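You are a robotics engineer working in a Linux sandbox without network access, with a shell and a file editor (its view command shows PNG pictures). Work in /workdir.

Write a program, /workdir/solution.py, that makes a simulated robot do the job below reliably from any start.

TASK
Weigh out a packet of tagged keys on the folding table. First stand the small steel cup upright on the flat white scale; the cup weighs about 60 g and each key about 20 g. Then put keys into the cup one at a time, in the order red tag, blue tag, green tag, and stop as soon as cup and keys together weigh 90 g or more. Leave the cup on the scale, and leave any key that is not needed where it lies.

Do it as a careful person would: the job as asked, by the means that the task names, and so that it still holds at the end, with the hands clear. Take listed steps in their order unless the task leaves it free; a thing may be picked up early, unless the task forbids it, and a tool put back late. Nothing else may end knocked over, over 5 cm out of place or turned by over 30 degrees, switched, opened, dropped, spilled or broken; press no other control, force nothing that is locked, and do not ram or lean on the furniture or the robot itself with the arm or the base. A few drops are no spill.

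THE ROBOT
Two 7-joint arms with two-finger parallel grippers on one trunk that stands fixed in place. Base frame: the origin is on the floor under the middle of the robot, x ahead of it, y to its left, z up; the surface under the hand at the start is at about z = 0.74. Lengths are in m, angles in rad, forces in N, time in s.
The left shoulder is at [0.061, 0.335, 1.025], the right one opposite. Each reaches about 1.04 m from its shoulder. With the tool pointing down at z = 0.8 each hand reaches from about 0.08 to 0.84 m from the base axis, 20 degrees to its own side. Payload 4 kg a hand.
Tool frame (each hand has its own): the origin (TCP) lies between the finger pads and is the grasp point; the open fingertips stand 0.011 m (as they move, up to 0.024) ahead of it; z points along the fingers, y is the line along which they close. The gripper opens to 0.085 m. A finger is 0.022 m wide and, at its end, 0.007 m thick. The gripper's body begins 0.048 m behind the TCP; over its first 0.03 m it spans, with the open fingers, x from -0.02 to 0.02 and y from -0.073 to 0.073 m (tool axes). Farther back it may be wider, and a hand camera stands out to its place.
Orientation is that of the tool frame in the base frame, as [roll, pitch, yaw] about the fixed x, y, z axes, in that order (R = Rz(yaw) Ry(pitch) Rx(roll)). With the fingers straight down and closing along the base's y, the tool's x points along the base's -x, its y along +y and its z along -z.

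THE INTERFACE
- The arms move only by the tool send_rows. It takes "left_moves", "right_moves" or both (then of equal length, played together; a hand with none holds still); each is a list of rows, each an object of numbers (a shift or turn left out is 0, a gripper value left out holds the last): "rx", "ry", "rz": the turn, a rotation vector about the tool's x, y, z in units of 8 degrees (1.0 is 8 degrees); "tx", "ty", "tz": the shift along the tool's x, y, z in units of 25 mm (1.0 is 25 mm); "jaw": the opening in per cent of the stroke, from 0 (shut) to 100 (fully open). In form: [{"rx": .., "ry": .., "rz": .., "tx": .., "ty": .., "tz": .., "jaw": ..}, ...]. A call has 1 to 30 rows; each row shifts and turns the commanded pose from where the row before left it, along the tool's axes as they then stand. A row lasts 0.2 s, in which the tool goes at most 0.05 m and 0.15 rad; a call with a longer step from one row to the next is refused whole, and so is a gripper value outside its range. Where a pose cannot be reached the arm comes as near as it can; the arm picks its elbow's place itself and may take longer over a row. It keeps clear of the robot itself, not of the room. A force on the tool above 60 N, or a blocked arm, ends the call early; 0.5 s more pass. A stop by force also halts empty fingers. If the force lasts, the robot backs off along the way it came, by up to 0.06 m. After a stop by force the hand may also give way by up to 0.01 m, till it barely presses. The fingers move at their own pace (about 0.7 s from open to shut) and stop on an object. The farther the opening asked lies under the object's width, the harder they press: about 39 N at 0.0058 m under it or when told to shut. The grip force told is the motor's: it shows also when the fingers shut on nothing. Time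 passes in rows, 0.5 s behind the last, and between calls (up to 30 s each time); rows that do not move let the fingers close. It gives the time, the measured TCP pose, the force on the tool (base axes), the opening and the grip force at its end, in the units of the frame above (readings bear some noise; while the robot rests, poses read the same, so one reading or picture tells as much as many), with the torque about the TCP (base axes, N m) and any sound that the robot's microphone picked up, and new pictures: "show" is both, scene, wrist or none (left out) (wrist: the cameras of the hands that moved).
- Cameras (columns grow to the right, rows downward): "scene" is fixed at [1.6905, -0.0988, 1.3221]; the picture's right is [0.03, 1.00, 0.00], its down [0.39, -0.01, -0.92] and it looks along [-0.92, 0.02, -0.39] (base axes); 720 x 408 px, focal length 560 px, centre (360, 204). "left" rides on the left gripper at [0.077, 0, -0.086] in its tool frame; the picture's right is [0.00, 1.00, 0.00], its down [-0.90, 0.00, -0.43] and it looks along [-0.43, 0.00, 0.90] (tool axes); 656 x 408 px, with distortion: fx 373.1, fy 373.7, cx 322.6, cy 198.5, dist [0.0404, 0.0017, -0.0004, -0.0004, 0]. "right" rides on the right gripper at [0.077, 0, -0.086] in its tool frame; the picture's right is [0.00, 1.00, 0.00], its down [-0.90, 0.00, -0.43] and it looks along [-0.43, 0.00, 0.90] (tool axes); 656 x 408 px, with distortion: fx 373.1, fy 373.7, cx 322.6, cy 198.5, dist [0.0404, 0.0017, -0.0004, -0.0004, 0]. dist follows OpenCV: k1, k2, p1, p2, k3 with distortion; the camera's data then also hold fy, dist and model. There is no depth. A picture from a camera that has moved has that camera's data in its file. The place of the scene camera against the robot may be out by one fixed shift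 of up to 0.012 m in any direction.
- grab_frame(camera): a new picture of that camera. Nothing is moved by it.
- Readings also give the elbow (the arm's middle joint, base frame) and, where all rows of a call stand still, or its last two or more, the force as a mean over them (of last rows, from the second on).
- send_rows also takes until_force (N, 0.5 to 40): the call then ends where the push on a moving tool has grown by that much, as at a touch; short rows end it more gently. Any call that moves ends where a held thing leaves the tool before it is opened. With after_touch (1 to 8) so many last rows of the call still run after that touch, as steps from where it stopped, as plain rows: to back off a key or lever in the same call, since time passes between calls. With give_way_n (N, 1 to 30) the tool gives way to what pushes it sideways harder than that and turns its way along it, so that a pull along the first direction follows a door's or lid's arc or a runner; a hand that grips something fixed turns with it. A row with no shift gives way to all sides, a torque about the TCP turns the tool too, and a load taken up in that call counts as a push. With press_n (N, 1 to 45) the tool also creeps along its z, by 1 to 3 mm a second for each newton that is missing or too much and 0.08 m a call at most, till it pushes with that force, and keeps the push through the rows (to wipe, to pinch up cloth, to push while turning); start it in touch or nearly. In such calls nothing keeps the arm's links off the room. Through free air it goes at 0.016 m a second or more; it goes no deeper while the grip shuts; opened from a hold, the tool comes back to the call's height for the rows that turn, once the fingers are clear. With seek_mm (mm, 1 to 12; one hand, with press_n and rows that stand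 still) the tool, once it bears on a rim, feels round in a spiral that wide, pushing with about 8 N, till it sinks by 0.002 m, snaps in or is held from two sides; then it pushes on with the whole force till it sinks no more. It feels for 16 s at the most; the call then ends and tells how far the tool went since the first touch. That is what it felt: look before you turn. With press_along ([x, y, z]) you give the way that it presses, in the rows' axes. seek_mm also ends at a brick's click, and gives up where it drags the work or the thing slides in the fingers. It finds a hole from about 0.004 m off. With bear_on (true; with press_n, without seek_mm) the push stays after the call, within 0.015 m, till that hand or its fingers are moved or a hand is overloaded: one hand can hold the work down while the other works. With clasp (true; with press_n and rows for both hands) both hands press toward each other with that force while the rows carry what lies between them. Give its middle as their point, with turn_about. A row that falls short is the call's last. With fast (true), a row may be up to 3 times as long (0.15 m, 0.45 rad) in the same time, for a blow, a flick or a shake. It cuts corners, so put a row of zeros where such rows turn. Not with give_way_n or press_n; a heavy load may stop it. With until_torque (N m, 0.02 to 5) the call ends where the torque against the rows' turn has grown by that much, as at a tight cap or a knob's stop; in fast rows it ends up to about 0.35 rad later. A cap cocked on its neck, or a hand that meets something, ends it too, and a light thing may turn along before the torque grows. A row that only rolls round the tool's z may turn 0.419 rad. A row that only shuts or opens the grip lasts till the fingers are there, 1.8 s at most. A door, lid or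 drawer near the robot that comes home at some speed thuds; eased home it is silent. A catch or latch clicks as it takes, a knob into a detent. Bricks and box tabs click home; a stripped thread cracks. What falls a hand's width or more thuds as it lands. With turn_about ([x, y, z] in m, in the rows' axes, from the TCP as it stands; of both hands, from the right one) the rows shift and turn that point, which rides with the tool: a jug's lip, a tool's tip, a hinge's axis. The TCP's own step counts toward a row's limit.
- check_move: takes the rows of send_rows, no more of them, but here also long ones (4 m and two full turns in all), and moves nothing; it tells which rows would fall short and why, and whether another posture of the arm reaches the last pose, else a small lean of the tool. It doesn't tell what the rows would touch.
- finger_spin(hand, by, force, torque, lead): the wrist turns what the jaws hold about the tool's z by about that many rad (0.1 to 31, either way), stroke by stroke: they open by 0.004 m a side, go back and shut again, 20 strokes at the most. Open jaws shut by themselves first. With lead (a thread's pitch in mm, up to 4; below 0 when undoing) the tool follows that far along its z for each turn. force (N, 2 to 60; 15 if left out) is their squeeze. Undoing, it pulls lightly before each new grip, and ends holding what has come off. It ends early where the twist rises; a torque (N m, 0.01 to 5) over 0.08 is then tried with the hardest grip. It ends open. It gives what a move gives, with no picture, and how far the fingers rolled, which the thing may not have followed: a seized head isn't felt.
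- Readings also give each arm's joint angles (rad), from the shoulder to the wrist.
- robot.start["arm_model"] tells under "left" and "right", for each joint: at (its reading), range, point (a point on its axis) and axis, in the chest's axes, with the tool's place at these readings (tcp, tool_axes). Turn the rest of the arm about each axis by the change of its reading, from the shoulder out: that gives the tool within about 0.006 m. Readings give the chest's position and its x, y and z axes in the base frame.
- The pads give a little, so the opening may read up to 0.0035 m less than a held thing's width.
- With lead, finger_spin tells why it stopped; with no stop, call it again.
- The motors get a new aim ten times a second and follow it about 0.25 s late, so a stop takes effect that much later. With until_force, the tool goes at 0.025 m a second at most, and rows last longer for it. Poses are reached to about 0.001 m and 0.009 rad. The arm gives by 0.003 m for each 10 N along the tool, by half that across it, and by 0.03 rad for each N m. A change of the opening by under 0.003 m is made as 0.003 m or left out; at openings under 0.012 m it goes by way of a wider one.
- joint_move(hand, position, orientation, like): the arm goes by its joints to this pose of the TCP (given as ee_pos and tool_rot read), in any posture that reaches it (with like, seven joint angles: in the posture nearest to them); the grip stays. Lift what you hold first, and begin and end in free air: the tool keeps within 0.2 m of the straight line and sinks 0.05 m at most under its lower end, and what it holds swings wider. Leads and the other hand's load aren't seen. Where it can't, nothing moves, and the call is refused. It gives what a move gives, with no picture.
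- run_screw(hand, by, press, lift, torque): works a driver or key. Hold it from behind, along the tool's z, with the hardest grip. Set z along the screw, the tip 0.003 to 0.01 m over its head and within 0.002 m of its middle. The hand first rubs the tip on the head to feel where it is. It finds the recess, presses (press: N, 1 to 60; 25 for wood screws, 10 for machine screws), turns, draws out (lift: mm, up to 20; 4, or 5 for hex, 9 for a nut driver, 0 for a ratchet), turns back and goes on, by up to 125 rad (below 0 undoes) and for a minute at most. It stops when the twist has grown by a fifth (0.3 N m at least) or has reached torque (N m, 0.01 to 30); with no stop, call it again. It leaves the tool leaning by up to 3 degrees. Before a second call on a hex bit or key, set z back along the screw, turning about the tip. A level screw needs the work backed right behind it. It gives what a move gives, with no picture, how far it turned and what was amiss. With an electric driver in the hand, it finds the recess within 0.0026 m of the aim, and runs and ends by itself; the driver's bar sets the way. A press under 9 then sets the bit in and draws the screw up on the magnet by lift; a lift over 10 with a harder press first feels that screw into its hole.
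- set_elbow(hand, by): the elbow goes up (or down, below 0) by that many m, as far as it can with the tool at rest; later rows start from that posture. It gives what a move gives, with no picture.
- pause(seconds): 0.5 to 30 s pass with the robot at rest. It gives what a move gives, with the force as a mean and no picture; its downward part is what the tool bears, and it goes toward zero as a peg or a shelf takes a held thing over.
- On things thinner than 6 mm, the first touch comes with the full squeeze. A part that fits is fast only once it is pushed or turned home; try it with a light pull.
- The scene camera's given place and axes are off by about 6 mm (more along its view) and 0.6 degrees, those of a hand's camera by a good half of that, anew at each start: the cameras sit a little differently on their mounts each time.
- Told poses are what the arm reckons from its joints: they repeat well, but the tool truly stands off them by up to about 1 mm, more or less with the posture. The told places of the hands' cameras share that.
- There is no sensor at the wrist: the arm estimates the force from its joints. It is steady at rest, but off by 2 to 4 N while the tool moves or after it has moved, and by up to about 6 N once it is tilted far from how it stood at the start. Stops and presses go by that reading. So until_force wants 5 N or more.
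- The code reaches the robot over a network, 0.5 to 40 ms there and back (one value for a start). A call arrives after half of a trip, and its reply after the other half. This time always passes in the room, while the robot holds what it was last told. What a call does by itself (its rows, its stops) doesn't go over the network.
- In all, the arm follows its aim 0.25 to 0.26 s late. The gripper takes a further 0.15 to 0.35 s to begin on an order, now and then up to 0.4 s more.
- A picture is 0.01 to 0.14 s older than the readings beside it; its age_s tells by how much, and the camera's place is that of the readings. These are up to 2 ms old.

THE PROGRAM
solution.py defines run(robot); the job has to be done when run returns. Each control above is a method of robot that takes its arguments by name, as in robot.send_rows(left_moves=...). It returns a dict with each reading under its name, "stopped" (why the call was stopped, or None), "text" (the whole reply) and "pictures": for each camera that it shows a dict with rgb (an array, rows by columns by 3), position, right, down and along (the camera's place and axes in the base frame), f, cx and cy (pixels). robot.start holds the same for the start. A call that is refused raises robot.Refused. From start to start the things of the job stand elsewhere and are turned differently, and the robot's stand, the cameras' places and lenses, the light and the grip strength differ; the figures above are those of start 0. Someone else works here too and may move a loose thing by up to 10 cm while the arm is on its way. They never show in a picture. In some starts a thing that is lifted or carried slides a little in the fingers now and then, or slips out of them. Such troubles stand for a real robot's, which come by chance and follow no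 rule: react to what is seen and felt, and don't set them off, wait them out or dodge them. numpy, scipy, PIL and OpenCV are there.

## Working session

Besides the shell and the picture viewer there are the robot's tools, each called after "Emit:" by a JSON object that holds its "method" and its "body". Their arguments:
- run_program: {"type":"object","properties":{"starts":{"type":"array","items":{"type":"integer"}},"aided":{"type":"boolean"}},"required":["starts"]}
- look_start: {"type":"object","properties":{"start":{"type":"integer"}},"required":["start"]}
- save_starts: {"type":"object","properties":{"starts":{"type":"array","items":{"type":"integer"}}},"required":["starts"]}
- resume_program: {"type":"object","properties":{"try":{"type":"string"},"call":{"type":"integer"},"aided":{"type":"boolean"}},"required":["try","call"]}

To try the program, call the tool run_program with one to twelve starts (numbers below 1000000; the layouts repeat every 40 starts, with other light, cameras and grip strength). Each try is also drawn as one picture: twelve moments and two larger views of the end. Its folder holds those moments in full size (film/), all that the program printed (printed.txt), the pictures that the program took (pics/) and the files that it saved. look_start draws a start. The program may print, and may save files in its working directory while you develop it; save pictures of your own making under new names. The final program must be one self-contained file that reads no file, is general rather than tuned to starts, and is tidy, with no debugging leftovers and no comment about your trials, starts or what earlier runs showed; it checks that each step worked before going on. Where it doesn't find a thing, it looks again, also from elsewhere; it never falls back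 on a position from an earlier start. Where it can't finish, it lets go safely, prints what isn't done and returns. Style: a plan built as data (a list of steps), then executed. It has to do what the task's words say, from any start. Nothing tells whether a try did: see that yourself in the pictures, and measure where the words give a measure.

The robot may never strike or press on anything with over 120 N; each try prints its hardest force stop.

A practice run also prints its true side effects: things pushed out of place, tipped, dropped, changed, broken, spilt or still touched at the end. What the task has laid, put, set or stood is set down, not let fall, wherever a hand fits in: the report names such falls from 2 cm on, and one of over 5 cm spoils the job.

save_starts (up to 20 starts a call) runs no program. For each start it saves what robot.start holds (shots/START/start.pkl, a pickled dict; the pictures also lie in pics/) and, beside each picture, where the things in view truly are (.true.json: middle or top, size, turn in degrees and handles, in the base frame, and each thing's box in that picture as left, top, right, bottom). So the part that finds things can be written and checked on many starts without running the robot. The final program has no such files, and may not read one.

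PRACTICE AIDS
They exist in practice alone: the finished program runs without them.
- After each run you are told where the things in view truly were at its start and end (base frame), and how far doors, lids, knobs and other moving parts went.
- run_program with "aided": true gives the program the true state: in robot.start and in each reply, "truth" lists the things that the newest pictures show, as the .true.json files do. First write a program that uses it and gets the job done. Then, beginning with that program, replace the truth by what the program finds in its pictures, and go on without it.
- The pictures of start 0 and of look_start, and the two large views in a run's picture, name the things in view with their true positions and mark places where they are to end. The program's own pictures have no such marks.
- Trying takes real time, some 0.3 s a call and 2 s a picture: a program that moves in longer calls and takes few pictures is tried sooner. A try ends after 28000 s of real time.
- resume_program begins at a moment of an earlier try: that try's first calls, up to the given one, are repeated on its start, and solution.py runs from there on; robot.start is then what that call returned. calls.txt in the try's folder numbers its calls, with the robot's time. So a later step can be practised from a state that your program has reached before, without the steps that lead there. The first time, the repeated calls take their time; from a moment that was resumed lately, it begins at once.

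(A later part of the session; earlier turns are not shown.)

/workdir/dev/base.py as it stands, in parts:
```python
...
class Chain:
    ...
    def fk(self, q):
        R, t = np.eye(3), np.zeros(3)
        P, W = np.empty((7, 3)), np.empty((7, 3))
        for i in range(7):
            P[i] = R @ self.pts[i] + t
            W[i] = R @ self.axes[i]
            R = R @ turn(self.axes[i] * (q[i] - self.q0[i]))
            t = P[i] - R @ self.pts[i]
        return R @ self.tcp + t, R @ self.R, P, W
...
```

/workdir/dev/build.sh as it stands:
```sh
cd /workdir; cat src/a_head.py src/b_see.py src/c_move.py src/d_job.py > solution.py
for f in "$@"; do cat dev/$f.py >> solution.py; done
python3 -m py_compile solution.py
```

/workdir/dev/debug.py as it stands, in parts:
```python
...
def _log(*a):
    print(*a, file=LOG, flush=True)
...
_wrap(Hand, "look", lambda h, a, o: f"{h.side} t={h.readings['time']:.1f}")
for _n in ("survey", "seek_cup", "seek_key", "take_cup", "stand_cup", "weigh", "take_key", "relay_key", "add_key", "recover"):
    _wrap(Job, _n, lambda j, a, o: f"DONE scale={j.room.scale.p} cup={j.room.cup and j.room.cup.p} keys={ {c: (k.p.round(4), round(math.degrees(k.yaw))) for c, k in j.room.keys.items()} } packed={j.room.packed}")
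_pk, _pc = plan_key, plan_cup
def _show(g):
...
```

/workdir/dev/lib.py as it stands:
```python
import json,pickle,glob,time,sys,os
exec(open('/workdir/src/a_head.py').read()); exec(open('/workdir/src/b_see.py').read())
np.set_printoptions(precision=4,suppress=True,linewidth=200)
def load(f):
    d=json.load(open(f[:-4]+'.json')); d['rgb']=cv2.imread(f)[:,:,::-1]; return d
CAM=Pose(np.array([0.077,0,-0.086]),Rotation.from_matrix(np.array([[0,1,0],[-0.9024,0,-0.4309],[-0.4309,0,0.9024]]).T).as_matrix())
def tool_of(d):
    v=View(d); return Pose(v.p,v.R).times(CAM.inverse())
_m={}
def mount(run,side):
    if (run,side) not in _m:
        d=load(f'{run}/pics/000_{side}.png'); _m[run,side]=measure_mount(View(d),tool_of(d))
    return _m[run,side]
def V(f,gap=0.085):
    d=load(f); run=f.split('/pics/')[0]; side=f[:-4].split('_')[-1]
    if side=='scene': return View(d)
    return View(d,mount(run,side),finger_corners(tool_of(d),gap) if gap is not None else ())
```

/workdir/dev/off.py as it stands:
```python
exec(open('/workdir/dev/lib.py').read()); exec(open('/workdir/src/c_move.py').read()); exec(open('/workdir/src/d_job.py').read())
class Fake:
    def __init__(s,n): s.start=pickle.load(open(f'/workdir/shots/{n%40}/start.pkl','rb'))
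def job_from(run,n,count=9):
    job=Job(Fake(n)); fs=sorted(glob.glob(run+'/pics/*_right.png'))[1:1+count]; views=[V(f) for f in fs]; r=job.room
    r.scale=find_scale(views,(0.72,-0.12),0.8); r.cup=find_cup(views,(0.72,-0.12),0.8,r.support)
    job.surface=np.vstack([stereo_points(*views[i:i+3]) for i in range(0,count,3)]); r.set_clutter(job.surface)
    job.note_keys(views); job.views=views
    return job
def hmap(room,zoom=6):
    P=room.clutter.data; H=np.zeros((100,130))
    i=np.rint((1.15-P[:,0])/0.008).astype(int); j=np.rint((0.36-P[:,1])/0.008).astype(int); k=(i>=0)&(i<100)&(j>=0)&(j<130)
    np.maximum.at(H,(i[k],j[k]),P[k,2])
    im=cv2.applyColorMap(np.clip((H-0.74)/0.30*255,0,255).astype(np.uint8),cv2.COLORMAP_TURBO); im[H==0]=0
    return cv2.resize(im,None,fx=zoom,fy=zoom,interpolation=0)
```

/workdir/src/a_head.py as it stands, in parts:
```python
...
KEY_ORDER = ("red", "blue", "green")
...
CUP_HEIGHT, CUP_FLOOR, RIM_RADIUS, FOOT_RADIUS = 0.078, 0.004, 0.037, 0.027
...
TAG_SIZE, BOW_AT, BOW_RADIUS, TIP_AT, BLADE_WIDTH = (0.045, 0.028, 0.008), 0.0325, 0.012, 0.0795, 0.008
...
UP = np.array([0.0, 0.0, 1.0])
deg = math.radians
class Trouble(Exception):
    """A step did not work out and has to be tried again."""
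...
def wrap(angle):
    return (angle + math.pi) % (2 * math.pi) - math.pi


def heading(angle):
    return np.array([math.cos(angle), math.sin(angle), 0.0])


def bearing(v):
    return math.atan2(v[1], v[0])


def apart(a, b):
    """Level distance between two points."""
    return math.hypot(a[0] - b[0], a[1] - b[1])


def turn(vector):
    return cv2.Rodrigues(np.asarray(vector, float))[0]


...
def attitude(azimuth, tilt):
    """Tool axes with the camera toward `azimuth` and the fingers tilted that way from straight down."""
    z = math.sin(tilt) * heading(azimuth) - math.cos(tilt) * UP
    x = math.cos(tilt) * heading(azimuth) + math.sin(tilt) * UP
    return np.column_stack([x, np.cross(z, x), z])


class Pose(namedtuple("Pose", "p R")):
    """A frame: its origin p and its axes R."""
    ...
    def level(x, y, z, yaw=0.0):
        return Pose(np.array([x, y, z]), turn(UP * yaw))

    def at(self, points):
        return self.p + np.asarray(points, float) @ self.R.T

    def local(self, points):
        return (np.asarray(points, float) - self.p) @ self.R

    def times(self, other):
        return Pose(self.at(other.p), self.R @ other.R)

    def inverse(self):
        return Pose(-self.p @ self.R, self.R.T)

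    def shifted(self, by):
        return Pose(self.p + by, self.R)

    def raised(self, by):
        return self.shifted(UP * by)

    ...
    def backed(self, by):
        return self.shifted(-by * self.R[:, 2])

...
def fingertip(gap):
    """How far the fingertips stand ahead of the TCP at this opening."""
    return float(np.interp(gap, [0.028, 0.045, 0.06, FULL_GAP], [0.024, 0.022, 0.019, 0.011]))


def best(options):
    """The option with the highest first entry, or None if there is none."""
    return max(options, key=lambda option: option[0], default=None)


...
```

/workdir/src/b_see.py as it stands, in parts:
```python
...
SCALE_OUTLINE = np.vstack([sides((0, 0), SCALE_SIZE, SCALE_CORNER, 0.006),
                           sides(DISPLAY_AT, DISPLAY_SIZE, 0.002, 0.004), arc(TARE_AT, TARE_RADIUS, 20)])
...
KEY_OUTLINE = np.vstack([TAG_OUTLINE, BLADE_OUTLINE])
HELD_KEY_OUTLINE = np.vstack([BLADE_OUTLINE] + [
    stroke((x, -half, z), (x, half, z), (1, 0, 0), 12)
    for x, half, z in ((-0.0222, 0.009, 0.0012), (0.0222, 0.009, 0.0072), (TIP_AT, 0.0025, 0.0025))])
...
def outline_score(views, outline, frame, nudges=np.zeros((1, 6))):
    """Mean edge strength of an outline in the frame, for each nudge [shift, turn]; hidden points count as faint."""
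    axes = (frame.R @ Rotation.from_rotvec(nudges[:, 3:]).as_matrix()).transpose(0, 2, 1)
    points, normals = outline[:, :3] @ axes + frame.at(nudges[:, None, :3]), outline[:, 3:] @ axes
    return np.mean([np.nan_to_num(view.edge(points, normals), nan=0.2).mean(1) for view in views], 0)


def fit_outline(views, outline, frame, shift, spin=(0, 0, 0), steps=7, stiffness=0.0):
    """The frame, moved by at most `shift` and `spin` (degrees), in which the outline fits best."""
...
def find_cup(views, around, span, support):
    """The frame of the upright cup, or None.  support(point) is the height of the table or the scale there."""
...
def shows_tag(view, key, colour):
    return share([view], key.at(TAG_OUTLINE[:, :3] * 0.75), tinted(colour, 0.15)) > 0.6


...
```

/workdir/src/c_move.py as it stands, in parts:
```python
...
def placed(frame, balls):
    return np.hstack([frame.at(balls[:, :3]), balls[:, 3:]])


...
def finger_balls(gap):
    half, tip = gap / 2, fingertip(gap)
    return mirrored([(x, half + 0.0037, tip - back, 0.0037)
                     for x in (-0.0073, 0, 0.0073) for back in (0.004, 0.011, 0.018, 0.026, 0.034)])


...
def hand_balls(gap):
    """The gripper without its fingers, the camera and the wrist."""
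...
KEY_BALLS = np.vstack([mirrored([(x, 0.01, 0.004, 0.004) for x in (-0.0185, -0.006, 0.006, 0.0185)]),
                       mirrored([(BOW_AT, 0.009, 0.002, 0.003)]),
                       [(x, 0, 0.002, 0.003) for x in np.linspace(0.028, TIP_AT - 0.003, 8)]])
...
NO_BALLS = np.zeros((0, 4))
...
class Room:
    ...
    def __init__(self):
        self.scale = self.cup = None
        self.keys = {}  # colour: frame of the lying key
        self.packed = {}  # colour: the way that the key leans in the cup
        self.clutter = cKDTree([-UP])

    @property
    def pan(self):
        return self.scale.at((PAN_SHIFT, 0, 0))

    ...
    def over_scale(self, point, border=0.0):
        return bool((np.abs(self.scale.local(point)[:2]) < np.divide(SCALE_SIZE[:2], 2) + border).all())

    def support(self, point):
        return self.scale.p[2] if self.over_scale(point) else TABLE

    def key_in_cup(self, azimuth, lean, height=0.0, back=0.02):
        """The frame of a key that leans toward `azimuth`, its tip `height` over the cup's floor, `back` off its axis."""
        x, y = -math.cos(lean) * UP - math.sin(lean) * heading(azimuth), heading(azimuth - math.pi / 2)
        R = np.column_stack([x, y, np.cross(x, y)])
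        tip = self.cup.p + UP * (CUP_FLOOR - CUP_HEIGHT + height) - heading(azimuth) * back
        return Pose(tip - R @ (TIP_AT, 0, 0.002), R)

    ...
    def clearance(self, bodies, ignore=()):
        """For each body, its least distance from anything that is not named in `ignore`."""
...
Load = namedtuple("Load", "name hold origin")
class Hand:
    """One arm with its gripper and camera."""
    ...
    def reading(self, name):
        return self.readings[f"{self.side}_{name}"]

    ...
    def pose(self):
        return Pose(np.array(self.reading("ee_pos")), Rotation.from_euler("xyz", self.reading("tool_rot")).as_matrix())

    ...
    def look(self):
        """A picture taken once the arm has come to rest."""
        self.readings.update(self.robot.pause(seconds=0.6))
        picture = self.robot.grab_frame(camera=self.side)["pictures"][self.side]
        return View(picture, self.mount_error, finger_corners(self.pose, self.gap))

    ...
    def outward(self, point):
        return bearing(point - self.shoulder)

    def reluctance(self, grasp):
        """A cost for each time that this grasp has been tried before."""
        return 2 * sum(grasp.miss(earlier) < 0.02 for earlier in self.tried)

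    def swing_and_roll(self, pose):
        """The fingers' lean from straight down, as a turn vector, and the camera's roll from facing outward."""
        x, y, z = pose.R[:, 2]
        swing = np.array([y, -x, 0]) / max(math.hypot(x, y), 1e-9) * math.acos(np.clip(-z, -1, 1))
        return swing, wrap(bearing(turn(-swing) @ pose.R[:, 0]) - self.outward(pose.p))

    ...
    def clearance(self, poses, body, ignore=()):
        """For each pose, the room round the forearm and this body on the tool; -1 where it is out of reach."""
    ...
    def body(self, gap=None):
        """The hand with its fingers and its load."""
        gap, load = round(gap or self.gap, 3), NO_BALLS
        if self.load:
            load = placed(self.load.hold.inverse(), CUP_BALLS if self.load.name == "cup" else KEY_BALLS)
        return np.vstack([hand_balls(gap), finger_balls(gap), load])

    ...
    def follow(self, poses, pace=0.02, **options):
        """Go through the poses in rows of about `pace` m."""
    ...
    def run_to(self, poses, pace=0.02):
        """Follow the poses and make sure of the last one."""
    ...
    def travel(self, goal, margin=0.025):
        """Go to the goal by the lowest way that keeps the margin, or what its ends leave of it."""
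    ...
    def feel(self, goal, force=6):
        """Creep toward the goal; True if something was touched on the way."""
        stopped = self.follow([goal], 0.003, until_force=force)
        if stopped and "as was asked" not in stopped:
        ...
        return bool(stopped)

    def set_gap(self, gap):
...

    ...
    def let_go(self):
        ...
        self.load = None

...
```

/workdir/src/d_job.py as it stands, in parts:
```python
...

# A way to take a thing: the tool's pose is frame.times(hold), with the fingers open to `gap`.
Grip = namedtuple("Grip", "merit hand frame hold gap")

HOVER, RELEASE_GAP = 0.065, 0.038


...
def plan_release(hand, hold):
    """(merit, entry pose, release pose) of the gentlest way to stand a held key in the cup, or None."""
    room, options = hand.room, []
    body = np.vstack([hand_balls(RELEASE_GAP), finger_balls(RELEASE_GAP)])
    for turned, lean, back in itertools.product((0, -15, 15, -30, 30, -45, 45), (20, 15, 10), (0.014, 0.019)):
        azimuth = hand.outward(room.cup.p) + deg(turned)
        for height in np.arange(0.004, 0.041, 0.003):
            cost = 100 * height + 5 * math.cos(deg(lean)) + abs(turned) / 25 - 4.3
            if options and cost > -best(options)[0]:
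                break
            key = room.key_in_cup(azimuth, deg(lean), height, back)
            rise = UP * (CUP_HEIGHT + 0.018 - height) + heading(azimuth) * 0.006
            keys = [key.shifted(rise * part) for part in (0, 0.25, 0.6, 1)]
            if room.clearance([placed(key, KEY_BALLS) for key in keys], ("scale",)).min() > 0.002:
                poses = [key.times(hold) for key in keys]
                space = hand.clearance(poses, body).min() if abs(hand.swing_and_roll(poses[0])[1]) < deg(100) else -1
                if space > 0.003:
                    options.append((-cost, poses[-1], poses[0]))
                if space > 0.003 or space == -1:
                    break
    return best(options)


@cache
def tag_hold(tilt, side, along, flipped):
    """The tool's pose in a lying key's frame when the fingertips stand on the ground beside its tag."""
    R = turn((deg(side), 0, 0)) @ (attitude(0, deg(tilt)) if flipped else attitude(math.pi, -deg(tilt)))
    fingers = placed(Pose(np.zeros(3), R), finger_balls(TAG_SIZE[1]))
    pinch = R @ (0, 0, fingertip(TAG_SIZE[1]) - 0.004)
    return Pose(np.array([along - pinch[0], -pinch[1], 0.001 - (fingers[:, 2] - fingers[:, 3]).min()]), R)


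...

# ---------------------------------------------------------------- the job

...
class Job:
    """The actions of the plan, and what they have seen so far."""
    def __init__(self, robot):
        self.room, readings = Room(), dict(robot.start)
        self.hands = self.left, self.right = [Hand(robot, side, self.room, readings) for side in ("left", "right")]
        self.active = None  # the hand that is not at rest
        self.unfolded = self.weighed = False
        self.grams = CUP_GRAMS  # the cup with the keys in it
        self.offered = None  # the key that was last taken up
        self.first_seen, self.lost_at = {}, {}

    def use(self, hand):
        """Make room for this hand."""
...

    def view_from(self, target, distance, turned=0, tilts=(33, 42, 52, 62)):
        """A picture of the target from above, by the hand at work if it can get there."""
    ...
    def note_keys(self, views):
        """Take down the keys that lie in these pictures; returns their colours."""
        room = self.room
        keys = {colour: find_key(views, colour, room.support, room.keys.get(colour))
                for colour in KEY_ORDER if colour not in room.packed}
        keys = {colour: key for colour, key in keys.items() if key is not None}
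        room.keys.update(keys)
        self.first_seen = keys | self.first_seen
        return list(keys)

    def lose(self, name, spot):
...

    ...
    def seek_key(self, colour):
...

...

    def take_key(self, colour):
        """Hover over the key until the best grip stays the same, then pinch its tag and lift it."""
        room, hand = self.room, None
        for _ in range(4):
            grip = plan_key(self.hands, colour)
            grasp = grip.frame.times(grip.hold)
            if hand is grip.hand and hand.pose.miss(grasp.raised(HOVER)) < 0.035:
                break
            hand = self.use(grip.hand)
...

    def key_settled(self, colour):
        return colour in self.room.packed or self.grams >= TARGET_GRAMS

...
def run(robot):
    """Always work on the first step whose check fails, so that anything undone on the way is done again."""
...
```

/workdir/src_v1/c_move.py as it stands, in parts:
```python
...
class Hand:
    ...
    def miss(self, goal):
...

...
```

```bash
cd /workdir && cp -r src src_v2 && python3 - <<'E'
s=open('src/d_job.py').read()
a=s.index("@cache\ndef tag_hold"); b=s.index("# ---------------------------------------------------------------- the job")
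s=s[:a]+'''def standing(R, gap, point):
    """The tool pose with these axes whose lowest fingertip stands level with the point, the tips centred on it."""
    fingers = placed(Pose(np.zeros(3), R), finger_balls(gap))
    middle = R @ (0, 0, fingertip(gap) - 0.004)
    return Pose(np.subtract(point, (*middle[:2], (fingers[:, 2] - fingers[:, 3]).min())), R)


@cache
def tag_hold(tilt, side, along):
    """The tool's pose in a lying key's frame when the fingertips stand on the ground beside its tag."""
    return standing(turn((deg(side), 0, 0)) @ attitude(math.pi, -deg(tilt)), TAG_SIZE[1], (along, 0, 0.001))


def plan_pinch(hands, colour):
    """The best grip on a lying key's tag with which it can be put in the cup, or None."""
    room, grips = hands[0].room, []
    key = room.keys[colour]
    for hand, tilt, side in itertools.product(hands, (10, 0, 20, -10, -20, 35), (0, 5, -5)):
        for along, gap in itertools.product((-0.009, -0.004, 0.001, 0.006), (0.044, 0.037)):
            hold = tag_hold(tilt, side, along)
            grasp = key.times(hold)
            roll = abs(hand.swing_and_roll(grasp)[1])
            space = hand.clearance([grasp, grasp.raised(0.03), grasp.raised(HOVER)], hand_balls(gap), (colour,)).min()
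            if space == -1 or roll > deg(180 if hand.side == "left" else 150):
                break
            fingers = room.clearance(placed(grasp, finger_balls(gap)), room.under(colour))
            if space > 0.005 and fingers > 0.001:
                cost = (abs(tilt - 8) / 15 + abs(side) / 4 + 60 * (along + 0.009) + 0.4 * (gap < 0.04)
                        + 150 * max(0.02 - space, 0) + 600 * max(0.004 - fingers, 0) + 4 * max(roll - deg(165), 0)
                        + (hand.side == "right") + hand.reluctance(grasp))
                grips.append(Grip(-cost, hand, key, hold, gap))
    grips.sort(key=lambda grip: -grip.merit)
    return best(grip._replace(merit=grip.merit + release[0]) for grip in grips[:16]
                if (release := plan_release(grip.hand, grip.hold)))


def slides(hands, colour):
    """The clear ways along which a lying key can be slid, those that leave it the most room first."""
    room, options = hands[0].room, []
    key, ground = room.keys[colour], room.under(colour)
    for angle, length in itertools.product(range(0, 360, 20), (0.03, 0.055, 0.08, 0.11)):
        way = heading(deg(angle)) * length
        end = key.shifted(way)
        spaces = room.clearance([placed(key.shifted(way * part), KEY_BALLS) for part in np.linspace(0, 1, 8)], ground)
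        if spaces[-1] > 0.003 and spaces.min() > min(spaces[0], 0.004) - 0.001 and room.bears(end, key):
            grasp = end.times(tag_hold(0, 0, -0.004))
            body = np.vstack([hand_balls(0.044), finger_balls(0.044)])
            space = max(hand.clearance([grasp], body, ground)[0] for hand in hands)
            options.append((np.clip(space, -0.03, 0.025) - 0.15 * apart(end.p, room.scale.at(OPEN_SPOT)), way))
    return [way for _, way in sorted(options, key=lambda option: -option[0])]


def plan_slide(hands, colour):
    """The best way to press shut fingers on a key's tag and slide it to where there is more room, or None."""
    room = hands[0].room
    key, body = room.keys[colour], np.vstack([hand_balls(0.0), finger_balls(0.0)])
    for way in slides(hands, colour):
        grips = []
        for hand, roll, tilt, along in itertools.product(hands, range(-100, 101, 20), (0, 20, 40, 55), (0, 0.01)):
            R = attitude(hand.outward(key.p) + deg(roll), deg(tilt))
            press = standing(R, 0.0, key.at((along, 0, TAG_SIZE[2])))
            poses = [press.shifted(way * part).raised(up) for part in (0, 0.3, 0.6, 1) for up in (0, HOVER)]
            space = hand.clearance(poses, body, room.under(colour)).min()
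            if space > 0.003:
                cost = (tilt / 30 + abs(roll) / 150 + 30 * along + 200 * max(0.02 - space, 0)
                        + (hand.side == "right") + hand.reluctance(press))
                grips.append(Grip(-cost, hand, key, key.inverse().times(press), 0.0, way))
        if grips:
            return best(grips)
    return None


'''+s[b:]
s=s.replace('''# A way to take a thing: the tool's pose is frame.times(hold), with the fingers open to `gap`.
Grip = namedtuple("Grip", "merit hand frame hold gap")

HOVER, RELEASE_GAP = 0.065, 0.038
''','''# A way to take a thing, or to shift it by `slide`: the tool's pose is frame.times(hold), the fingers open to `gap`.
Grip = namedtuple("Grip", "merit hand frame hold gap slide", defaults=[None])

HOVER, RELEASE_GAP = 0.065, 0.038
OPEN_SPOT = (-0.2, 0.06, 0)  # in front of the scale
''')
s=s.replace("for key in keys], (\"scale\",)).min() > 0.002:","for key in keys], (\"scale\",)).min() > 0.003:")
a=s.index("    def take_key(self"); b=s.index("    def key_settled")
s=s[:a]+'''    def close_in(self, colour):
        """Hover over the key until the best grip stays the same, then go down to just above it."""
        room, hand = self.room, None
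        for _ in range(4):
            grip = plan_pinch(self.hands, colour) or plan_slide(self.hands, colour)
            if grip is None:
                self.lose(colour, room.keys[colour].p)
                raise Trouble("no hand can get at it")
            grasp = grip.frame.times(grip.hold)
            if hand is grip.hand and hand.pose.miss(grasp.raised(HOVER)) < 0.035:
                break
            hand = self.use(grip.hand)
            try:
                hand.travel(grasp.raised(HOVER))
            except Trouble:
                hand.tried.append(grasp)
                raise
            hand.set_gap(grip.gap)
            if colour not in self.note_keys([hand.look()]):
                self.lose(colour, grasp.p)
                raise Trouble("it is no longer where it was")
        else:
            raise Trouble("no grip on it could be settled")
        hand.tried.append(grasp)
        hand.set_gap(grip.gap)
        hand.travel(grasp.raised(0.024), 0.01)
        self.lose(colour, grip.frame.p)
        if not shows_tag(hand.look(), grip.frame, colour):
            raise Trouble("it is no longer where it was")
        return grip

    def slide_key(self, grip):
        hand, press = grip.hand, grip.frame.times(grip.hold)
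        if not hand.feel(press.raised(-0.006)):
            raise Trouble("it was not felt under the fingers")
        hand.follow([hand.pose.shifted(grip.slide)], 0.005, press_n=7, press_along=(-UP @ hand.pose.R).tolist())
        hand.run_to([hand.pose.raised(HOVER)], 0.01)

    def take_key(self, grip, colour):
        room, hand, key = self.room, grip.hand, grip.frame
        sunk = fingertip(TAG_SIZE[1]) - fingertip(grip.gap)
        if hand.feel(key.times(grip.hold).raised(-0.012 - sunk)):
            hand.follow([hand.pose.raised(0.0008 + sunk)])
        hand.grip(Load(colour, grip.hold, key), 0.022, 0.032)
        self.offered, self.weighed = colour, False
        beside_scale = room.over_scale(key.p, 0.03) and not room.over_scale(key.p)
        clear = hand.pose.shifted(heading(bearing(key.p - room.scale.p)) * 0.015 * beside_scale)
        hand.run_to([clear.raised(0.001), clear.raised(0.03)], 0.01)

    def insert_key(self, hand):
        """Look at the cup and at how the key sits in the fingers, then stand it in the cup and let go."""
        room, colour = self.room, hand.load.name
        view = self.view_from(room.cup.p - 0.03 * heading(hand.outward(room.cup.p)), 0.25, tilts=(50, 58, 42))
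        cup = find_cup([view], room.cup.p, 0.3, room.support)
        if cup is None or not room.over_scale(cup.p):
            raise Trouble("the cup is no longer on the scale")
        room.cup = cup
        told = hand.pose.times(hand.load.hold.inverse())
        seen = fit_outline([view], HELD_KEY_OUTLINE, told, (0.012, 0, 0.005), (0, 20, 0), steps=21, stiffness=0.01)
        _log("held", told.local(seen.at((TIP_AT, 0, 0))) - (TIP_AT, 0, 0), outline_score([view], HELD_KEY_OUTLINE, seen))
        hand.load = hand.load._replace(hold=seen.inverse().times(hand.pose))
        release = plan_release(hand, hand.load.hold) if shows_tag(view, seen, colour) else None
        if release is None:
            raise Trouble("it has shifted in the fingers")
        _, entry, release = release
        hand.travel(entry, 0.012)
        hand.run_to([release.shifted((entry.p - release.p) * 0.35)], 0.012)
        hand.feel(release)
        hand.let_go()
        self.lost_at[colour] = room.pan
        hand.run_to([hand.pose.backed(0.02), hand.pose.backed(0.04).raised(0.04)], 0.01)

    def add_key(self, colour):
        """Put the key in the cup or, if it lies too awkwardly for that, slide it to a better place first."""
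        grip = self.close_in(colour)
        if grip.slide is None:
            self.take_key(grip, colour)
            self.insert_key(grip.hand)
        else:
            self.slide_key(grip)

'''+s[b:]
s=s.replace("        self.first_seen, self.lost_at = {}, {}\n","        self.lost_at = {}\n")
s=s.replace("        self.first_seen = keys | self.first_seen\n","        room.ground += [key.p for key in keys.values()]\n")
open('src/d_job.py','w').write(s)

s=open('src/c_move.py').read()
s=s.replace('''        self.clutter = cKDTree([-UP])

    @property''','''        self.ground = []  # places where keys have been seen to lie
        self.clutter = cKDTree([-UP])

    @property''')
s=s.replace('''    def key_in_cup(''','''    def under(self, colour):
        """The names of a lying key and of what is under it."""
        return (colour, "table") + ("scale",) * self.over_scale(self.keys[colour].p)

    def bears(self, end, start):
        """Whether the ground on which a key starts is known to reach to its end."""
        if self.over_scale(start.p):
            return self.over_scale(end.p, -0.008)
        known = np.vstack([self.scale.at(SCALE_OUTLINE[:, :3]), start.p, *self.ground])[:, :2].astype(np.float32)
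        return cv2.pointPolygonTest(cv2.convexHull(known), tuple(end.p[:2]), False) > 0

    def key_in_cup(''')
s=s.replace("gap, load = round(gap or self.gap, 3), NO_BALLS","gap, load = round(self.gap if self.load or not gap else gap, 3), NO_BALLS")
open('src/c_move.py','w').write(s)

s=open('dev/debug.py').read()
s=s.replace('"take_key", "relay_key", "add_key"','"close_in", "slide_key", "take_key", "insert_key"')
a=s.index("_pk, _pc")
s=s[:a]+'''_pk, _pc, _ps = plan_pinch, plan_cup, plan_slide
def _show(g):
    if g is None: _log("plan none"); return g
    p = g.frame.times(g.hold); _log("plan", g.hand.side, round(g.merit, 2), p.p, "hold", g.hold.p, g.hold.R[:, 2], "az", round(math.degrees(bearing(p.R[:, 2]))), "gap", g.gap, "roll", round(math.degrees(g.hand.swing_and_roll(p)[1])), "slide", g.slide); return g
def plan_pinch(*a): return _show(_pk(*a))
def plan_slide(*a): return _show(_ps(*a))
def plan_cup(*a): return _show(_pc(*a))
'''
open('dev/debug.py','w').write(s)
E
sh dev/build.sh debug
cat > dev/t19.py <<'E'
exec(open('/workdir/dev/off.py').read())
# coverage: random key poses, simulated slides
from multiprocessing import Pool
def one(run):
    n=int(run.split('start')[-1]); job=job_from(run,n); r=job.room; rng=np.random.default_rng(n); out=[]
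    r.cup=Pose.level(*(r.pan+UP*CUP_HEIGHT)); base=dict(r.keys); res=Counter(); tmax=0
    for i in range(N):
        r.keys=dict(base); c='red' if i%2 else 'blue'; r.packed={}
        if c=='blue': r.keys.pop('red'); r.packed={'red':-0.4}
        while True:
            if MODE=='move':
                p=base[c].p+heading(rng.uniform(0,7))*rng.uniform(0.04,0.1)
            else: p=r.scale.at((rng.uniform(-0.3,0.1),rng.uniform(-0.1,0.2),0))
            k=Pose.level(p[0],p[1],r.support(p),rng.uniform(-3.14,3.14)); r.keys[c]=k
            if r.clearance(placed(k,KEY_BALLS),r.under(c))>-0.002 and r.scale.local(p)[1]<0.215: break
        k0=k; hist=''
        for j in range(4):
            t=time.time(); g=plan_pinch(job.hands,c) or plan_slide(job.hands,c); tmax=max(tmax,time.time()-t)
            if g is None: hist+='X'; break
            if g.slide is None: hist+='p'; break
            hist+='s'; r.keys[c]=r.keys[c].shifted(g.slide)
        res[hist]+=1
        if hist[-1]!='p': out.append(f"   {c} {r.scale.local(k0.p)[:2].round(3)} yaw {math.degrees(k0.yaw):.0f} {hist} end {r.scale.local(r.keys[c].p)[:2].round(3)}")
    return '\n'.join([f"{run} pan {r.pan.round(2)} {dict(res)} tmax {tmax:.1f}"]+out)
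MODE,N=sys.argv[1],int(sys.argv[2])
if __name__=='__main__':
    cv2.setNumThreads(1)
    with Pool(2) as p:
        for o in p.imap(one,sys.argv[3:]): print(o,flush=True)
E
time OMP_NUM_THREADS=1 python3 dev/t19.py move 40 runs/010_start{30,29,34} runs/009_start{23,16,13}
```

```text
runs/010_start30 pan [ 0.84 -0.07  0.76] {'p': 38, 'X': 1, 'sp': 1} tmax 2.2
   red [-0.269 -0.137] yaw 132 X end [-0.269 -0.137]
runs/010_start29 pan [ 0.79 -0.12  0.76] {'p': 37, 'sp': 2, 'ssss': 1} tmax 2.0
   red [-0.064 -0.068] yaw 17 ssss end [-0.008 -0.068]
runs/010_start34 pan [ 0.89 -0.07  0.76] {'p': 38, 'sp': 2} tmax 1.3
runs/009_start23 pan [ 0.89 -0.12  0.76] {'p': 32, 'sp': 8} tmax 1.4
runs/009_start16 pan [ 0.84 -0.02  0.76] {'p': 38, 'sp': 2} tmax 0.9
runs/009_start13 pan [ 0.79 -0.07  0.76] {'p': 38, 'sp': 2} tmax 1.4
real	1m55.602s
user	3m33.070s
sys	0m2.432s
```

Emit:
{"method": "run_program", "body": {"starts": [30]}}

```text
start 30: the program ran to its end; ended at 203 s after 119 calls; force stops 0; side effects: none; picture: runs/011_start30/film.png
truly, at the start (base frame, m): steel cup middle [0.8, -0.3, 0.787], turned -90.0 degrees; packing scale pan top [0.838, -0.07, 0.758], turned -90.0 degrees; house key with tag middle [0.622, -0.124, 0.744], turned 113.0 degrees; house key with tag middle [0.671, 0.094, 0.744], turned 154.0 degrees; white kettle lid middle [0.603, -0.371, 0.963], turned to -0.0 degrees (shut 0.0, open 82.0); white kettle middle [0.577, -0.361, 0.862], turned 160.0 degrees; white kettle switch middle [0.588, -0.262, 0.786], turned to 0.0 degrees (shut 0.0, open 14.0); kettle base middle [0.607, -0.371, 0.759], turned 160.0 degrees; house key with tag middle [0.544, -0.02, 0.744], turned -90.0 degrees; kettle base plug middle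 [0.75, -0.538, 0.93], turned 180.0 degrees; kettle base cord middle [0.698, -0.499, 0.824]; wicker tray middle [0.67, -0.365, 0.767], turned -90.0 degrees
truly, at the end (base frame, m): steel cup middle [0.838, -0.067, 0.797], turned -21.0 degrees; packing scale pan top [0.838, -0.07, 0.758], turned -90.0 degrees; house key with tag middle [0.842, -0.068, 0.806], turned -72.0 degrees; house key with tag middle [0.836, -0.073, 0.808], turned -87.0 degrees; white kettle lid middle [0.603, -0.371, 0.963], turned to -0.0 degrees (shut 0.0, open 82.0); white kettle middle [0.577, -0.361, 0.862], turned 160.0 degrees; white kettle switch middle [0.588, -0.262, 0.786], turned to 0.0 degrees (shut 0.0, open 14.0); kettle base middle [0.607, -0.371, 0.759], turned 160.0 degrees
truly, parts that move: white kettle lid turns from 0 (shut) to 82 (open) degrees: -0 at the start, -0 to -0 on the way, -0 at the end; white kettle switch turns from 0 (shut) to 14 (open) degrees: 0 at the start, 0 to 0 on the way, 0 at the end; packing scale tare button slides from 0 (shut) to 2 (open) mm: -0 at the start, -0 to -0 on the way, -0 at the end
The cup with 0 keys weighs 60 g.
Setback in 'put the red key in the cup, if it is needed': the left hand was stopped in row 11 (left hand): the held thing left the tool; the commanded pose is now the measured one
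The cup with 0 keys weighs 60 g.
The cup with 1 keys weighs 76 g.
The cup with 2 keys weighs 92 g.
```

```bash
cd /workdir && cat > dev/forceslide.py <<'E'

_pp = plan_pinch
_slid = set()
def plan_pinch(hands, colour):
    return _pp(hands, colour) if colour in _slid else None
_sk = Job.slide_key
def _slide(self, grip):
    colour = next(c for c in KEY_ORDER if c not in self.room.packed)
    _slid.add(colour)
    _sk(self, grip)
    self.seek_key(colour)
    k = self.room.keys[colour]
    print("slide", colour, "asked", grip.slide.round(3), "got", (k.p - grip.frame.p).round(3), "turned", round(math.degrees(wrap(k.yaw - grip.frame.yaw))), "tilt", grip.hold.R[2, 2].round(2))
Job.slide_key = _slide
_fo = Hand.follow
def _follow(self, poses, pace=0.02, **o):
    out = _fo(self, poses, pace, **o)
    if "press_n" in o: _log("press", self.readings["text"][:400].replace("\n", " | "), self.pose.p, self.reading("ft_force"))
    return out
Hand.follow = _follow
E
sh dev/build.sh debug forceslide
```

```text
(no output)
```

Emit:
{"method": "run_program", "body": {"starts": [37,38]}}

```text
start 37: the program ran to its end; ended at 232 s after 145 calls; force stops 0; side effects: none; picture: runs/012_start37/film.png
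truly, at the start (base frame, m): steel cup middle [0.8, -0.25, 0.787], turned -90.0 degrees; packing scale pan top [0.838, -0.02, 0.758], turned -90.0 degrees; house key with tag middle [0.62, -0.067, 0.744], turned -160.0 degrees; house key with tag middle [0.64, 0.12, 0.744], turned -140.0 degrees; white kettle lid middle [0.603, -0.321, 0.963], turned to -0.0 degrees (shut 0.0, open 82.0); white kettle middle [0.577, -0.311, 0.862], turned 160.0 degrees; white kettle switch middle [0.588, -0.212, 0.786], turned to 0.0 degrees (shut 0.0, open 14.0); kettle base middle [0.607, -0.321, 0.759], turned 160.0 degrees; kettle base plug middle [0.75, -0.488, 0.93], turned 180.0 degrees; wicker tray middle [0.67, -0.315, 0.767], turned -90.0 degrees; kettle base cord middle [0.698, -0.449, 0.824]
truly, at the end (base frame, m): steel cup middle [0.839, -0.021, 0.797], turned -64.0 degrees; packing scale pan top [0.838, -0.02, 0.758], turned -90.0 degrees; house key with tag middle [0.843, -0.023, 0.806], turned -117.0 degrees; house key with tag middle [0.837, -0.019, 0.809], turned -117.0 degrees; white kettle lid middle [0.603, -0.321, 0.963], turned to -0.0 degrees (shut 0.0, open 82.0); white kettle middle [0.577, -0.311, 0.862], turned 160.0 degrees; white kettle switch middle [0.588, -0.212, 0.786], turned to 0.0 degrees (shut 0.0, open 14.0); kettle base middle [0.607, -0.321, 0.759], turned 160.0 degrees
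truly, parts that move: white kettle lid turns from 0 (shut) to 82 (open) degrees: -0 at the start, -0 to -0 on the way, -0 at the end; white kettle switch turns from 0 (shut) to 14 (open) degrees: 0 at the start, 0 to 0 on the way, 0 at the end; packing scale tare button slides from 0 (shut) to 2 (open) mm: -0 at the start, -0 to -0 on the way, -0 at the end
The cup with 0 keys weighs 60 g.
slide red asked [0.019 0.108 0.   ] got [0.016 0.078 0.   ] turned 0 tilt -1.0
Setback in 'put the red key in the cup, if it is needed': it is no longer where it was
The cup with 1 keys weighs 76 g.
slide blue asked [-0.01  -0.054  0.   ] got [-0.005 -0.039  0.   ] turned -3 tilt -1.0
The cup with 2 keys weighs 92 g.

start 38: the program ran to its end; ended at 214 s after 126 calls; force stops 0; side effects: none; picture: runs/012_start38/film.png
truly, at the start (base frame, m): steel cup middle [0.75, -0.3, 0.787], turned -90.0 degrees; packing scale pan top [0.788, -0.07, 0.758], turned -90.0 degrees; house key with tag middle [0.567, -0.125, 0.744], turned 156.0 degrees; house key with tag middle [0.623, 0.119, 0.744], turned 158.0 degrees; white kettle lid middle [0.553, -0.371, 0.963], turned to -0.0 degrees (shut 0.0, open 82.0); white kettle middle [0.527, -0.361, 0.862], turned 160.0 degrees; white kettle switch middle [0.538, -0.262, 0.786], turned to 0.0 degrees (shut 0.0, open 14.0); house key with tag middle [0.494, -0.02, 0.744], turned -90.0 degrees; kettle base middle [0.557, -0.371, 0.759], turned 160.0 degrees; wicker tray middle [0.62, -0.365, 0.767], turned -90.0 degrees; kettle base plug middle [0.7, -0.538, 0.93], turned 180.0 degrees; kettle base cord middle [0.648, -0.499, 0.824]; packing scale tare button middle [0.684, -0.125, 0.759], slid to -0.0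 (shut 0.0, open 0.002)
truly, at the end (base frame, m): steel cup middle [0.782, -0.074, 0.797], turned -31.0 degrees; packing scale pan top [0.788, -0.07, 0.758], turned -90.0 degrees; house key with tag middle [0.786, -0.076, 0.806], turned -121.0 degrees; house key with tag middle [0.78, -0.074, 0.81], turned -122.0 degrees; white kettle lid middle [0.553, -0.371, 0.963], turned to -0.0 degrees (shut 0.0, open 82.0); white kettle middle [0.527, -0.361, 0.862], turned 160.0 degrees; white kettle switch middle [0.538, -0.262, 0.786], turned to 0.0 degrees (shut 0.0, open 14.0); kettle base middle [0.557, -0.371, 0.759], turned 160.0 degrees; kettle base plug middle [0.7, -0.538, 0.93], turned 180.0 degrees; kettle base cord middle [0.648, -0.499, 0.824]; wicker tray middle [0.62, -0.365, 0.767], turned -90.0 degrees
truly, parts that move: white kettle lid turns from 0 (shut) to 82 (open) degrees: -0 at the start, -0 to -0 on the way, -0 at the end; white kettle switch turns from 0 (shut) to 14 (open) degrees: 0 at the start, 0 to 0 on the way, 0 at the end; packing scale tare button slides from 0 (shut) to 2 (open) mm: -0 at the start, -0 to -0 on the way, -0 at the end
The cup with 0 keys weighs 60 g.
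slide red asked [0.04  0.069 0.   ] got [0.029 0.047 0.   ] turned 0 tilt -1.0
The cup with 1 keys weighs 76 g.
slide blue asked [-0.014 -0.079  0.   ] got [-0.004 -0.041  0.   ] turned 1 tilt -1.0
The cup with 2 keys weighs 92 g.
```

```bash
cd /workdir && for s in 37 38; do grep -B1 -A1 "^press" runs/012_start$s/log.txt | sed -E 's/ elbow=.*q=\[[^]]*\]//' | cut -c1-560; done | head -20
```

```text
    feel True left t=97.1 p=[ 0.6307 -0.0949  0.7723] z=[-0.  0. -1.] gap=0.0000 left=[ 0.0007 -0.0004  0.0066]
press time: 101.8 | left_ee_pos: [0.6507, 0.0105, 0.7721] | left_tool_rot: [3.138, -0.01, -0.642] | left_ft_force: [-2.3, -3.4, 7.6] | left_torque: [-0.15, -0.22, 0.03] | left_finger_gap: 0.0 | left_gripper_force: 34.3 | left_joint angles: [0.49, 1.127, -0.005, 0.85, 0.0, 1.155, 0.15] | left_elbow: [0.398, 0.1558, 1.206] | right_ee_pos: [0.3572, -0.3341, 1.1124] | right_tool_rot: [3.141, -0.002, 0.002] | right_ft_force: [0.6 [0.6507 0.0105 0.7721] [-2.3, -3.4, 7.6]
    run_to left t=104.4 p=[0.6501 0.0104 0.8375] z=[ 0.01 -0.01 -1.  ] gap=0.0000 miss=0.0009
--
    feel True left t=179.2 p=[0.6597 0.0968 0.7721] z=[ 0.  0. -1.] gap=0.0000 left=[ 0.0007 -0.0005  0.0064]
press time: 181.9 | left_ee_pos: [0.6515, 0.0442, 0.7721] | left_tool_rot: [3.142, -0.007, -0.384] | left_ft_force: [-2.4, 6.1, 7.4] | left_torque: [-0.23, 0.18, 0.02] | left_finger_gap: 0.0 | left_gripper_force: 32.7 | left_joint angles: [0.443, 1.089, -0.012, 0.937, 0.014, 1.108, -0.07] | left_elbow: [0.3988, 0.175, 1.2199] | right_ee_pos: [0.3572, -0.334, 1.1125] | right_tool_rot: [3.141, -0.002, 0.002] | right_ft_force:  [0.6515 0.0442 0.7721] [-2.4, 6.1, 7.4]
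    run_to left t=184.5 p=[0.6516 0.0447 0.8377] z=[ 0.01 -0.   -1.  ] gap=0.0000 miss=0.0008
    feel True left t=95.5 p=[ 0.5561 -0.1516  0.772 ] z=[-0.  0. -1.] gap=0.0000 left=[0.0009 0.0004 0.0063]
press time: 99.2 | left_ee_pos: [0.5945, -0.0849, 0.772] | left_tool_rot: [3.14, -0.003, -0.782] | left_ft_force: [0.0, -5.4, 7.0] | left_torque: [0.39, 0.02, 0.09] | left_finger_gap: 0.0 | left_gripper_force: 19.7 | left_joint angles: [0.536, 1.182, -0.38, 0.791, 0.372, 1.218, -0.038] | left_elbow: [0.3969, 0.1369, 1.187] | right_ee_pos: [0.3559, -0.3341, 1.1138] | right_tool_rot: [-3.14, -0.005, -0.003] | right_ft_force: [ [ 0.5945 -0.0849  0.772 ] [0.0, -5.4, 7.0]
    run_to left t=101.8 p=[ 0.5958 -0.0848  0.837 ] z=[ 0. -0. -1.] gap=0.0000 miss=0.0013
--
    feel True left t=157.2 p=[0.614  0.0914 0.772 ] z=[-0.  0. -1.] gap=0.0000 left=[ 0.0005 -0.0001  0.0063]
press time: 160.9 | left_ee_pos: [0.5994, 0.0118, 0.7682] | left_tool_rot: [-3.14, 0.002, -0.417] | left_ft_force: [-0.8, -1.7, 0.3] | left_torque: [0.26, -0.1, 0.08] | left_finger_gap: 0.0 | left_gripper_force: 23.6 | left_joint angles: [0.38, 1.058, -0.346, 1.093, 0.349, 1.047, -0.319] | left_elbow: [0.401, 0.1991, 1.233] | right_ee_pos: [0.356, -0.334, 1.1138] | right_tool_rot: [-3.14, -0.005, -0.003] | right_ft_force: [0 [0.5994 0.0118 0.7682] [-0.8, -1.7, 0.3]
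    run_to left t=162.8 p=[0.5995 0.0121 0.8338] z=[ 0.  0. -1.] gap=0.0000 miss=0.0009
```

```bash
cd /workdir && python3 - <<'E'
s=open('src/d_job.py').read()
a=s.index("def slides("); b=s.index("def plan_slide")
s=s[:a]+'''def slides(hands, colour):
    """The clear ways along which a lying key can be slid, those that leave it the most room first."""
    room, options = hands[0].room, []
    key, ground = room.keys[colour], room.under(colour)
    body = np.vstack([hand_balls(0.044), finger_balls(0.044)])
    for angle, length in itertools.product(range(0, 360, 20), (0.02, 0.035, 0.05)):
        way = heading(deg(angle)) * length
        end = key.shifted(way).raised(room.support(key.p + way) - key.p[2])
        spaces = room.clearance([placed(key.shifted(way * part), KEY_BALLS) for part in np.linspace(0, 1, 6)], ground)
        if spaces[-1] > 0.002 and spaces.min() > min(spaces[0], 0.003) - 0.001 and room.on_table(end.p, key.p):
            space = max(hand.clearance([end.times(tag_hold(0, 0, -0.004))], body, ground)[0] for hand in hands)
            options.append((np.clip(space, 0, 0.025) - 0.2 * apart(end.p, room.scale.at(OPEN_SPOT)), way))
    return [way for _, way in sorted(options, key=lambda option: -option[0])]


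'''+s[b:]
s=s.replace('''    for way in slides(hands, colour):
        grips = []
''','''    for way in slides(hands, colour):
        way, grips = 1.4 * way, []  # the tag lags behind the fingers
''')
open('src/d_job.py','w').write(s)
s=open('src/c_move.py').read()
a=s.index("    def bears("); b=s.index("    def key_in_cup")
s=s[:a]+'''    def on_table(self, point, *more):
        """Whether the point lies between places that are known to be over the table."""
        known = np.vstack([self.scale.at(SCALE_OUTLINE[:, :3]), *self.ground, *more])[:, :2].astype(np.float32)
        return cv2.pointPolygonTest(cv2.convexHull(known), tuple(point[:2]), False) > 0

'''+s[b:]
open('src/c_move.py','w').write(s)
s=open('dev/t19.py').read()
s=s.replace("r.keys[c]=r.keys[c].shifted(g.slide)","k=r.keys[c].shifted(g.slide/1.4); r.keys[c]=k.raised(r.support(k.p)-k.p[2])").replace("range(4)","range(7)")
open('dev/t19.py','w').write(s)
E
time OMP_NUM_THREADS=1 python3 dev/t19.py drop 50 runs/010_start{29,34} runs/009_start{23,16}
```

```text
runs/010_start29 pan [ 0.79 -0.12  0.76] {'p': 43, 'sssX': 1, 'sp': 1, 'sssssss': 2, 'ssp': 1, 'X': 2} tmax 3.7
   red [0.093 0.158] yaw 47 sssX end [0.003 0.112]
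   blue [ 0.091 -0.079] yaw -77 sssssss end [ 0.073 -0.041]
   blue [ 0.065 -0.024] yaw -0 X end [ 0.065 -0.024]
   blue [0.022 0.111] yaw 64 X end [0.022 0.111]
   blue [0.078 0.046] yaw -105 sssssss end [0.065 0.043]
runs/010_start34 pan [ 0.89 -0.07  0.76] {'p': 31, 'ssp': 5, 'sssp': 5, 'ssssp': 2, 'sp': 2, 'X': 4, 'sX': 1} tmax 7.4
   blue [0.078 0.019] yaw -62 X end [0.078 0.019]
   blue [0.041 0.051] yaw -104 X end [0.041 0.051]
   blue [-0.068  0.018] yaw 80 sX end [-0.115  0.035]
   red [0.085 0.008] yaw -51 X end [0.085 0.008]
   red [ 0.058 -0.041] yaw -87 X end [ 0.058 -0.041]
runs/009_start23 pan [ 0.89 -0.12  0.76] {'p': 26, 'ssp': 6, 'ssssp': 2, 'X': 7, 'sssssss': 2, 'sp': 4, 'sssp': 2, 'sssssp': 1} tmax 1.7
   blue [0.089 0.042] yaw 118 X end [0.089 0.042]
   red [ 0.013 -0.05 ] yaw 34 sssssss end [-0.046 -0.077]
   blue [0.098 0.034] yaw 62 X end [0.098 0.034]
   blue [ 0.098 -0.057] yaw 60 X end [ 0.098 -0.057]
   red [-0.12  -0.095] yaw 171 X end [-0.12  -0.095]
   blue [0.092 0.048] yaw -125 X end [0.092 0.048]
   blue [ 0.093 -0.017] yaw 19 X end [ 0.093 -0.017]
   blue [0.099 0.017] yaw -58 X end [0.099 0.017]
   red [0.086 0.181] yaw 151 sssssss end [-0.026  0.117]
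runs/009_start16 pan [ 0.84 -0.02  0.76] {'p': 46, 'sp': 3, 'X': 1} tmax 2.2
   blue [0.097 0.004] yaw 78 X end [0.097 0.004]
real	1m59.640s
user	3m38.808s
sys	0m2.030s
```

```bash
cd /workdir && cat > dev/t20.py <<'E'
exec(open('/workdir/dev/off.py').read())
ims=[]
for run,c,x,y,yaw in (('runs/010_start29','blue',0.022,0.111,64),('runs/010_start34','blue',-0.115,0.035,80),('runs/009_start23','red',-0.12,-0.095,171)):
    job=job_from(run,int(run.split('start')[-1])); r=job.room; r.cup=Pose.level(*(r.pan+UP*CUP_HEIGHT))
    if c=='blue': r.keys.pop('red'); r.packed={'red':-0.4}
    p=r.scale.at((x,y,0)); r.keys[c]=k=Pose.level(p[0],p[1],r.support(p),deg(yaw))
    print(run,'key clearance',r.clearance(placed(k,KEY_BALLS),r.under(c)),'clutter',r.clutter.query(k.p+UP*0.01),len(slides(job.hands,c)))
    im=hmap(r,4)
    def px(p): return (int((0.36-p[1])/0.008*4+2),int((1.15-p[0])/0.008*4+2))
    for q in r.scale.at(SCALE_OUTLINE[:,:3]): cv2.circle(im,px(q),1,(255,255,255),-1)
    for kk in r.keys.values():
        for q in kk.at(KEY_OUTLINE[:,:3]): cv2.circle(im,px(q),1,(0,255,255),-1)
    ims.append(im)
cv2.imwrite('view/m1.png',np.hstack(ims))
E
python3 dev/t20.py
```

```text
runs/010_start29 key clearance 0.0009885986755746347 clutter (0.22560691520610965, 16763) 0
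runs/010_start34 key clearance -0.004 clutter (0.08548583858850554, 21465) 20
runs/009_start23 key clearance 0.0012293080214310984 clutter (0.03407369574037707, 19185) 0
```

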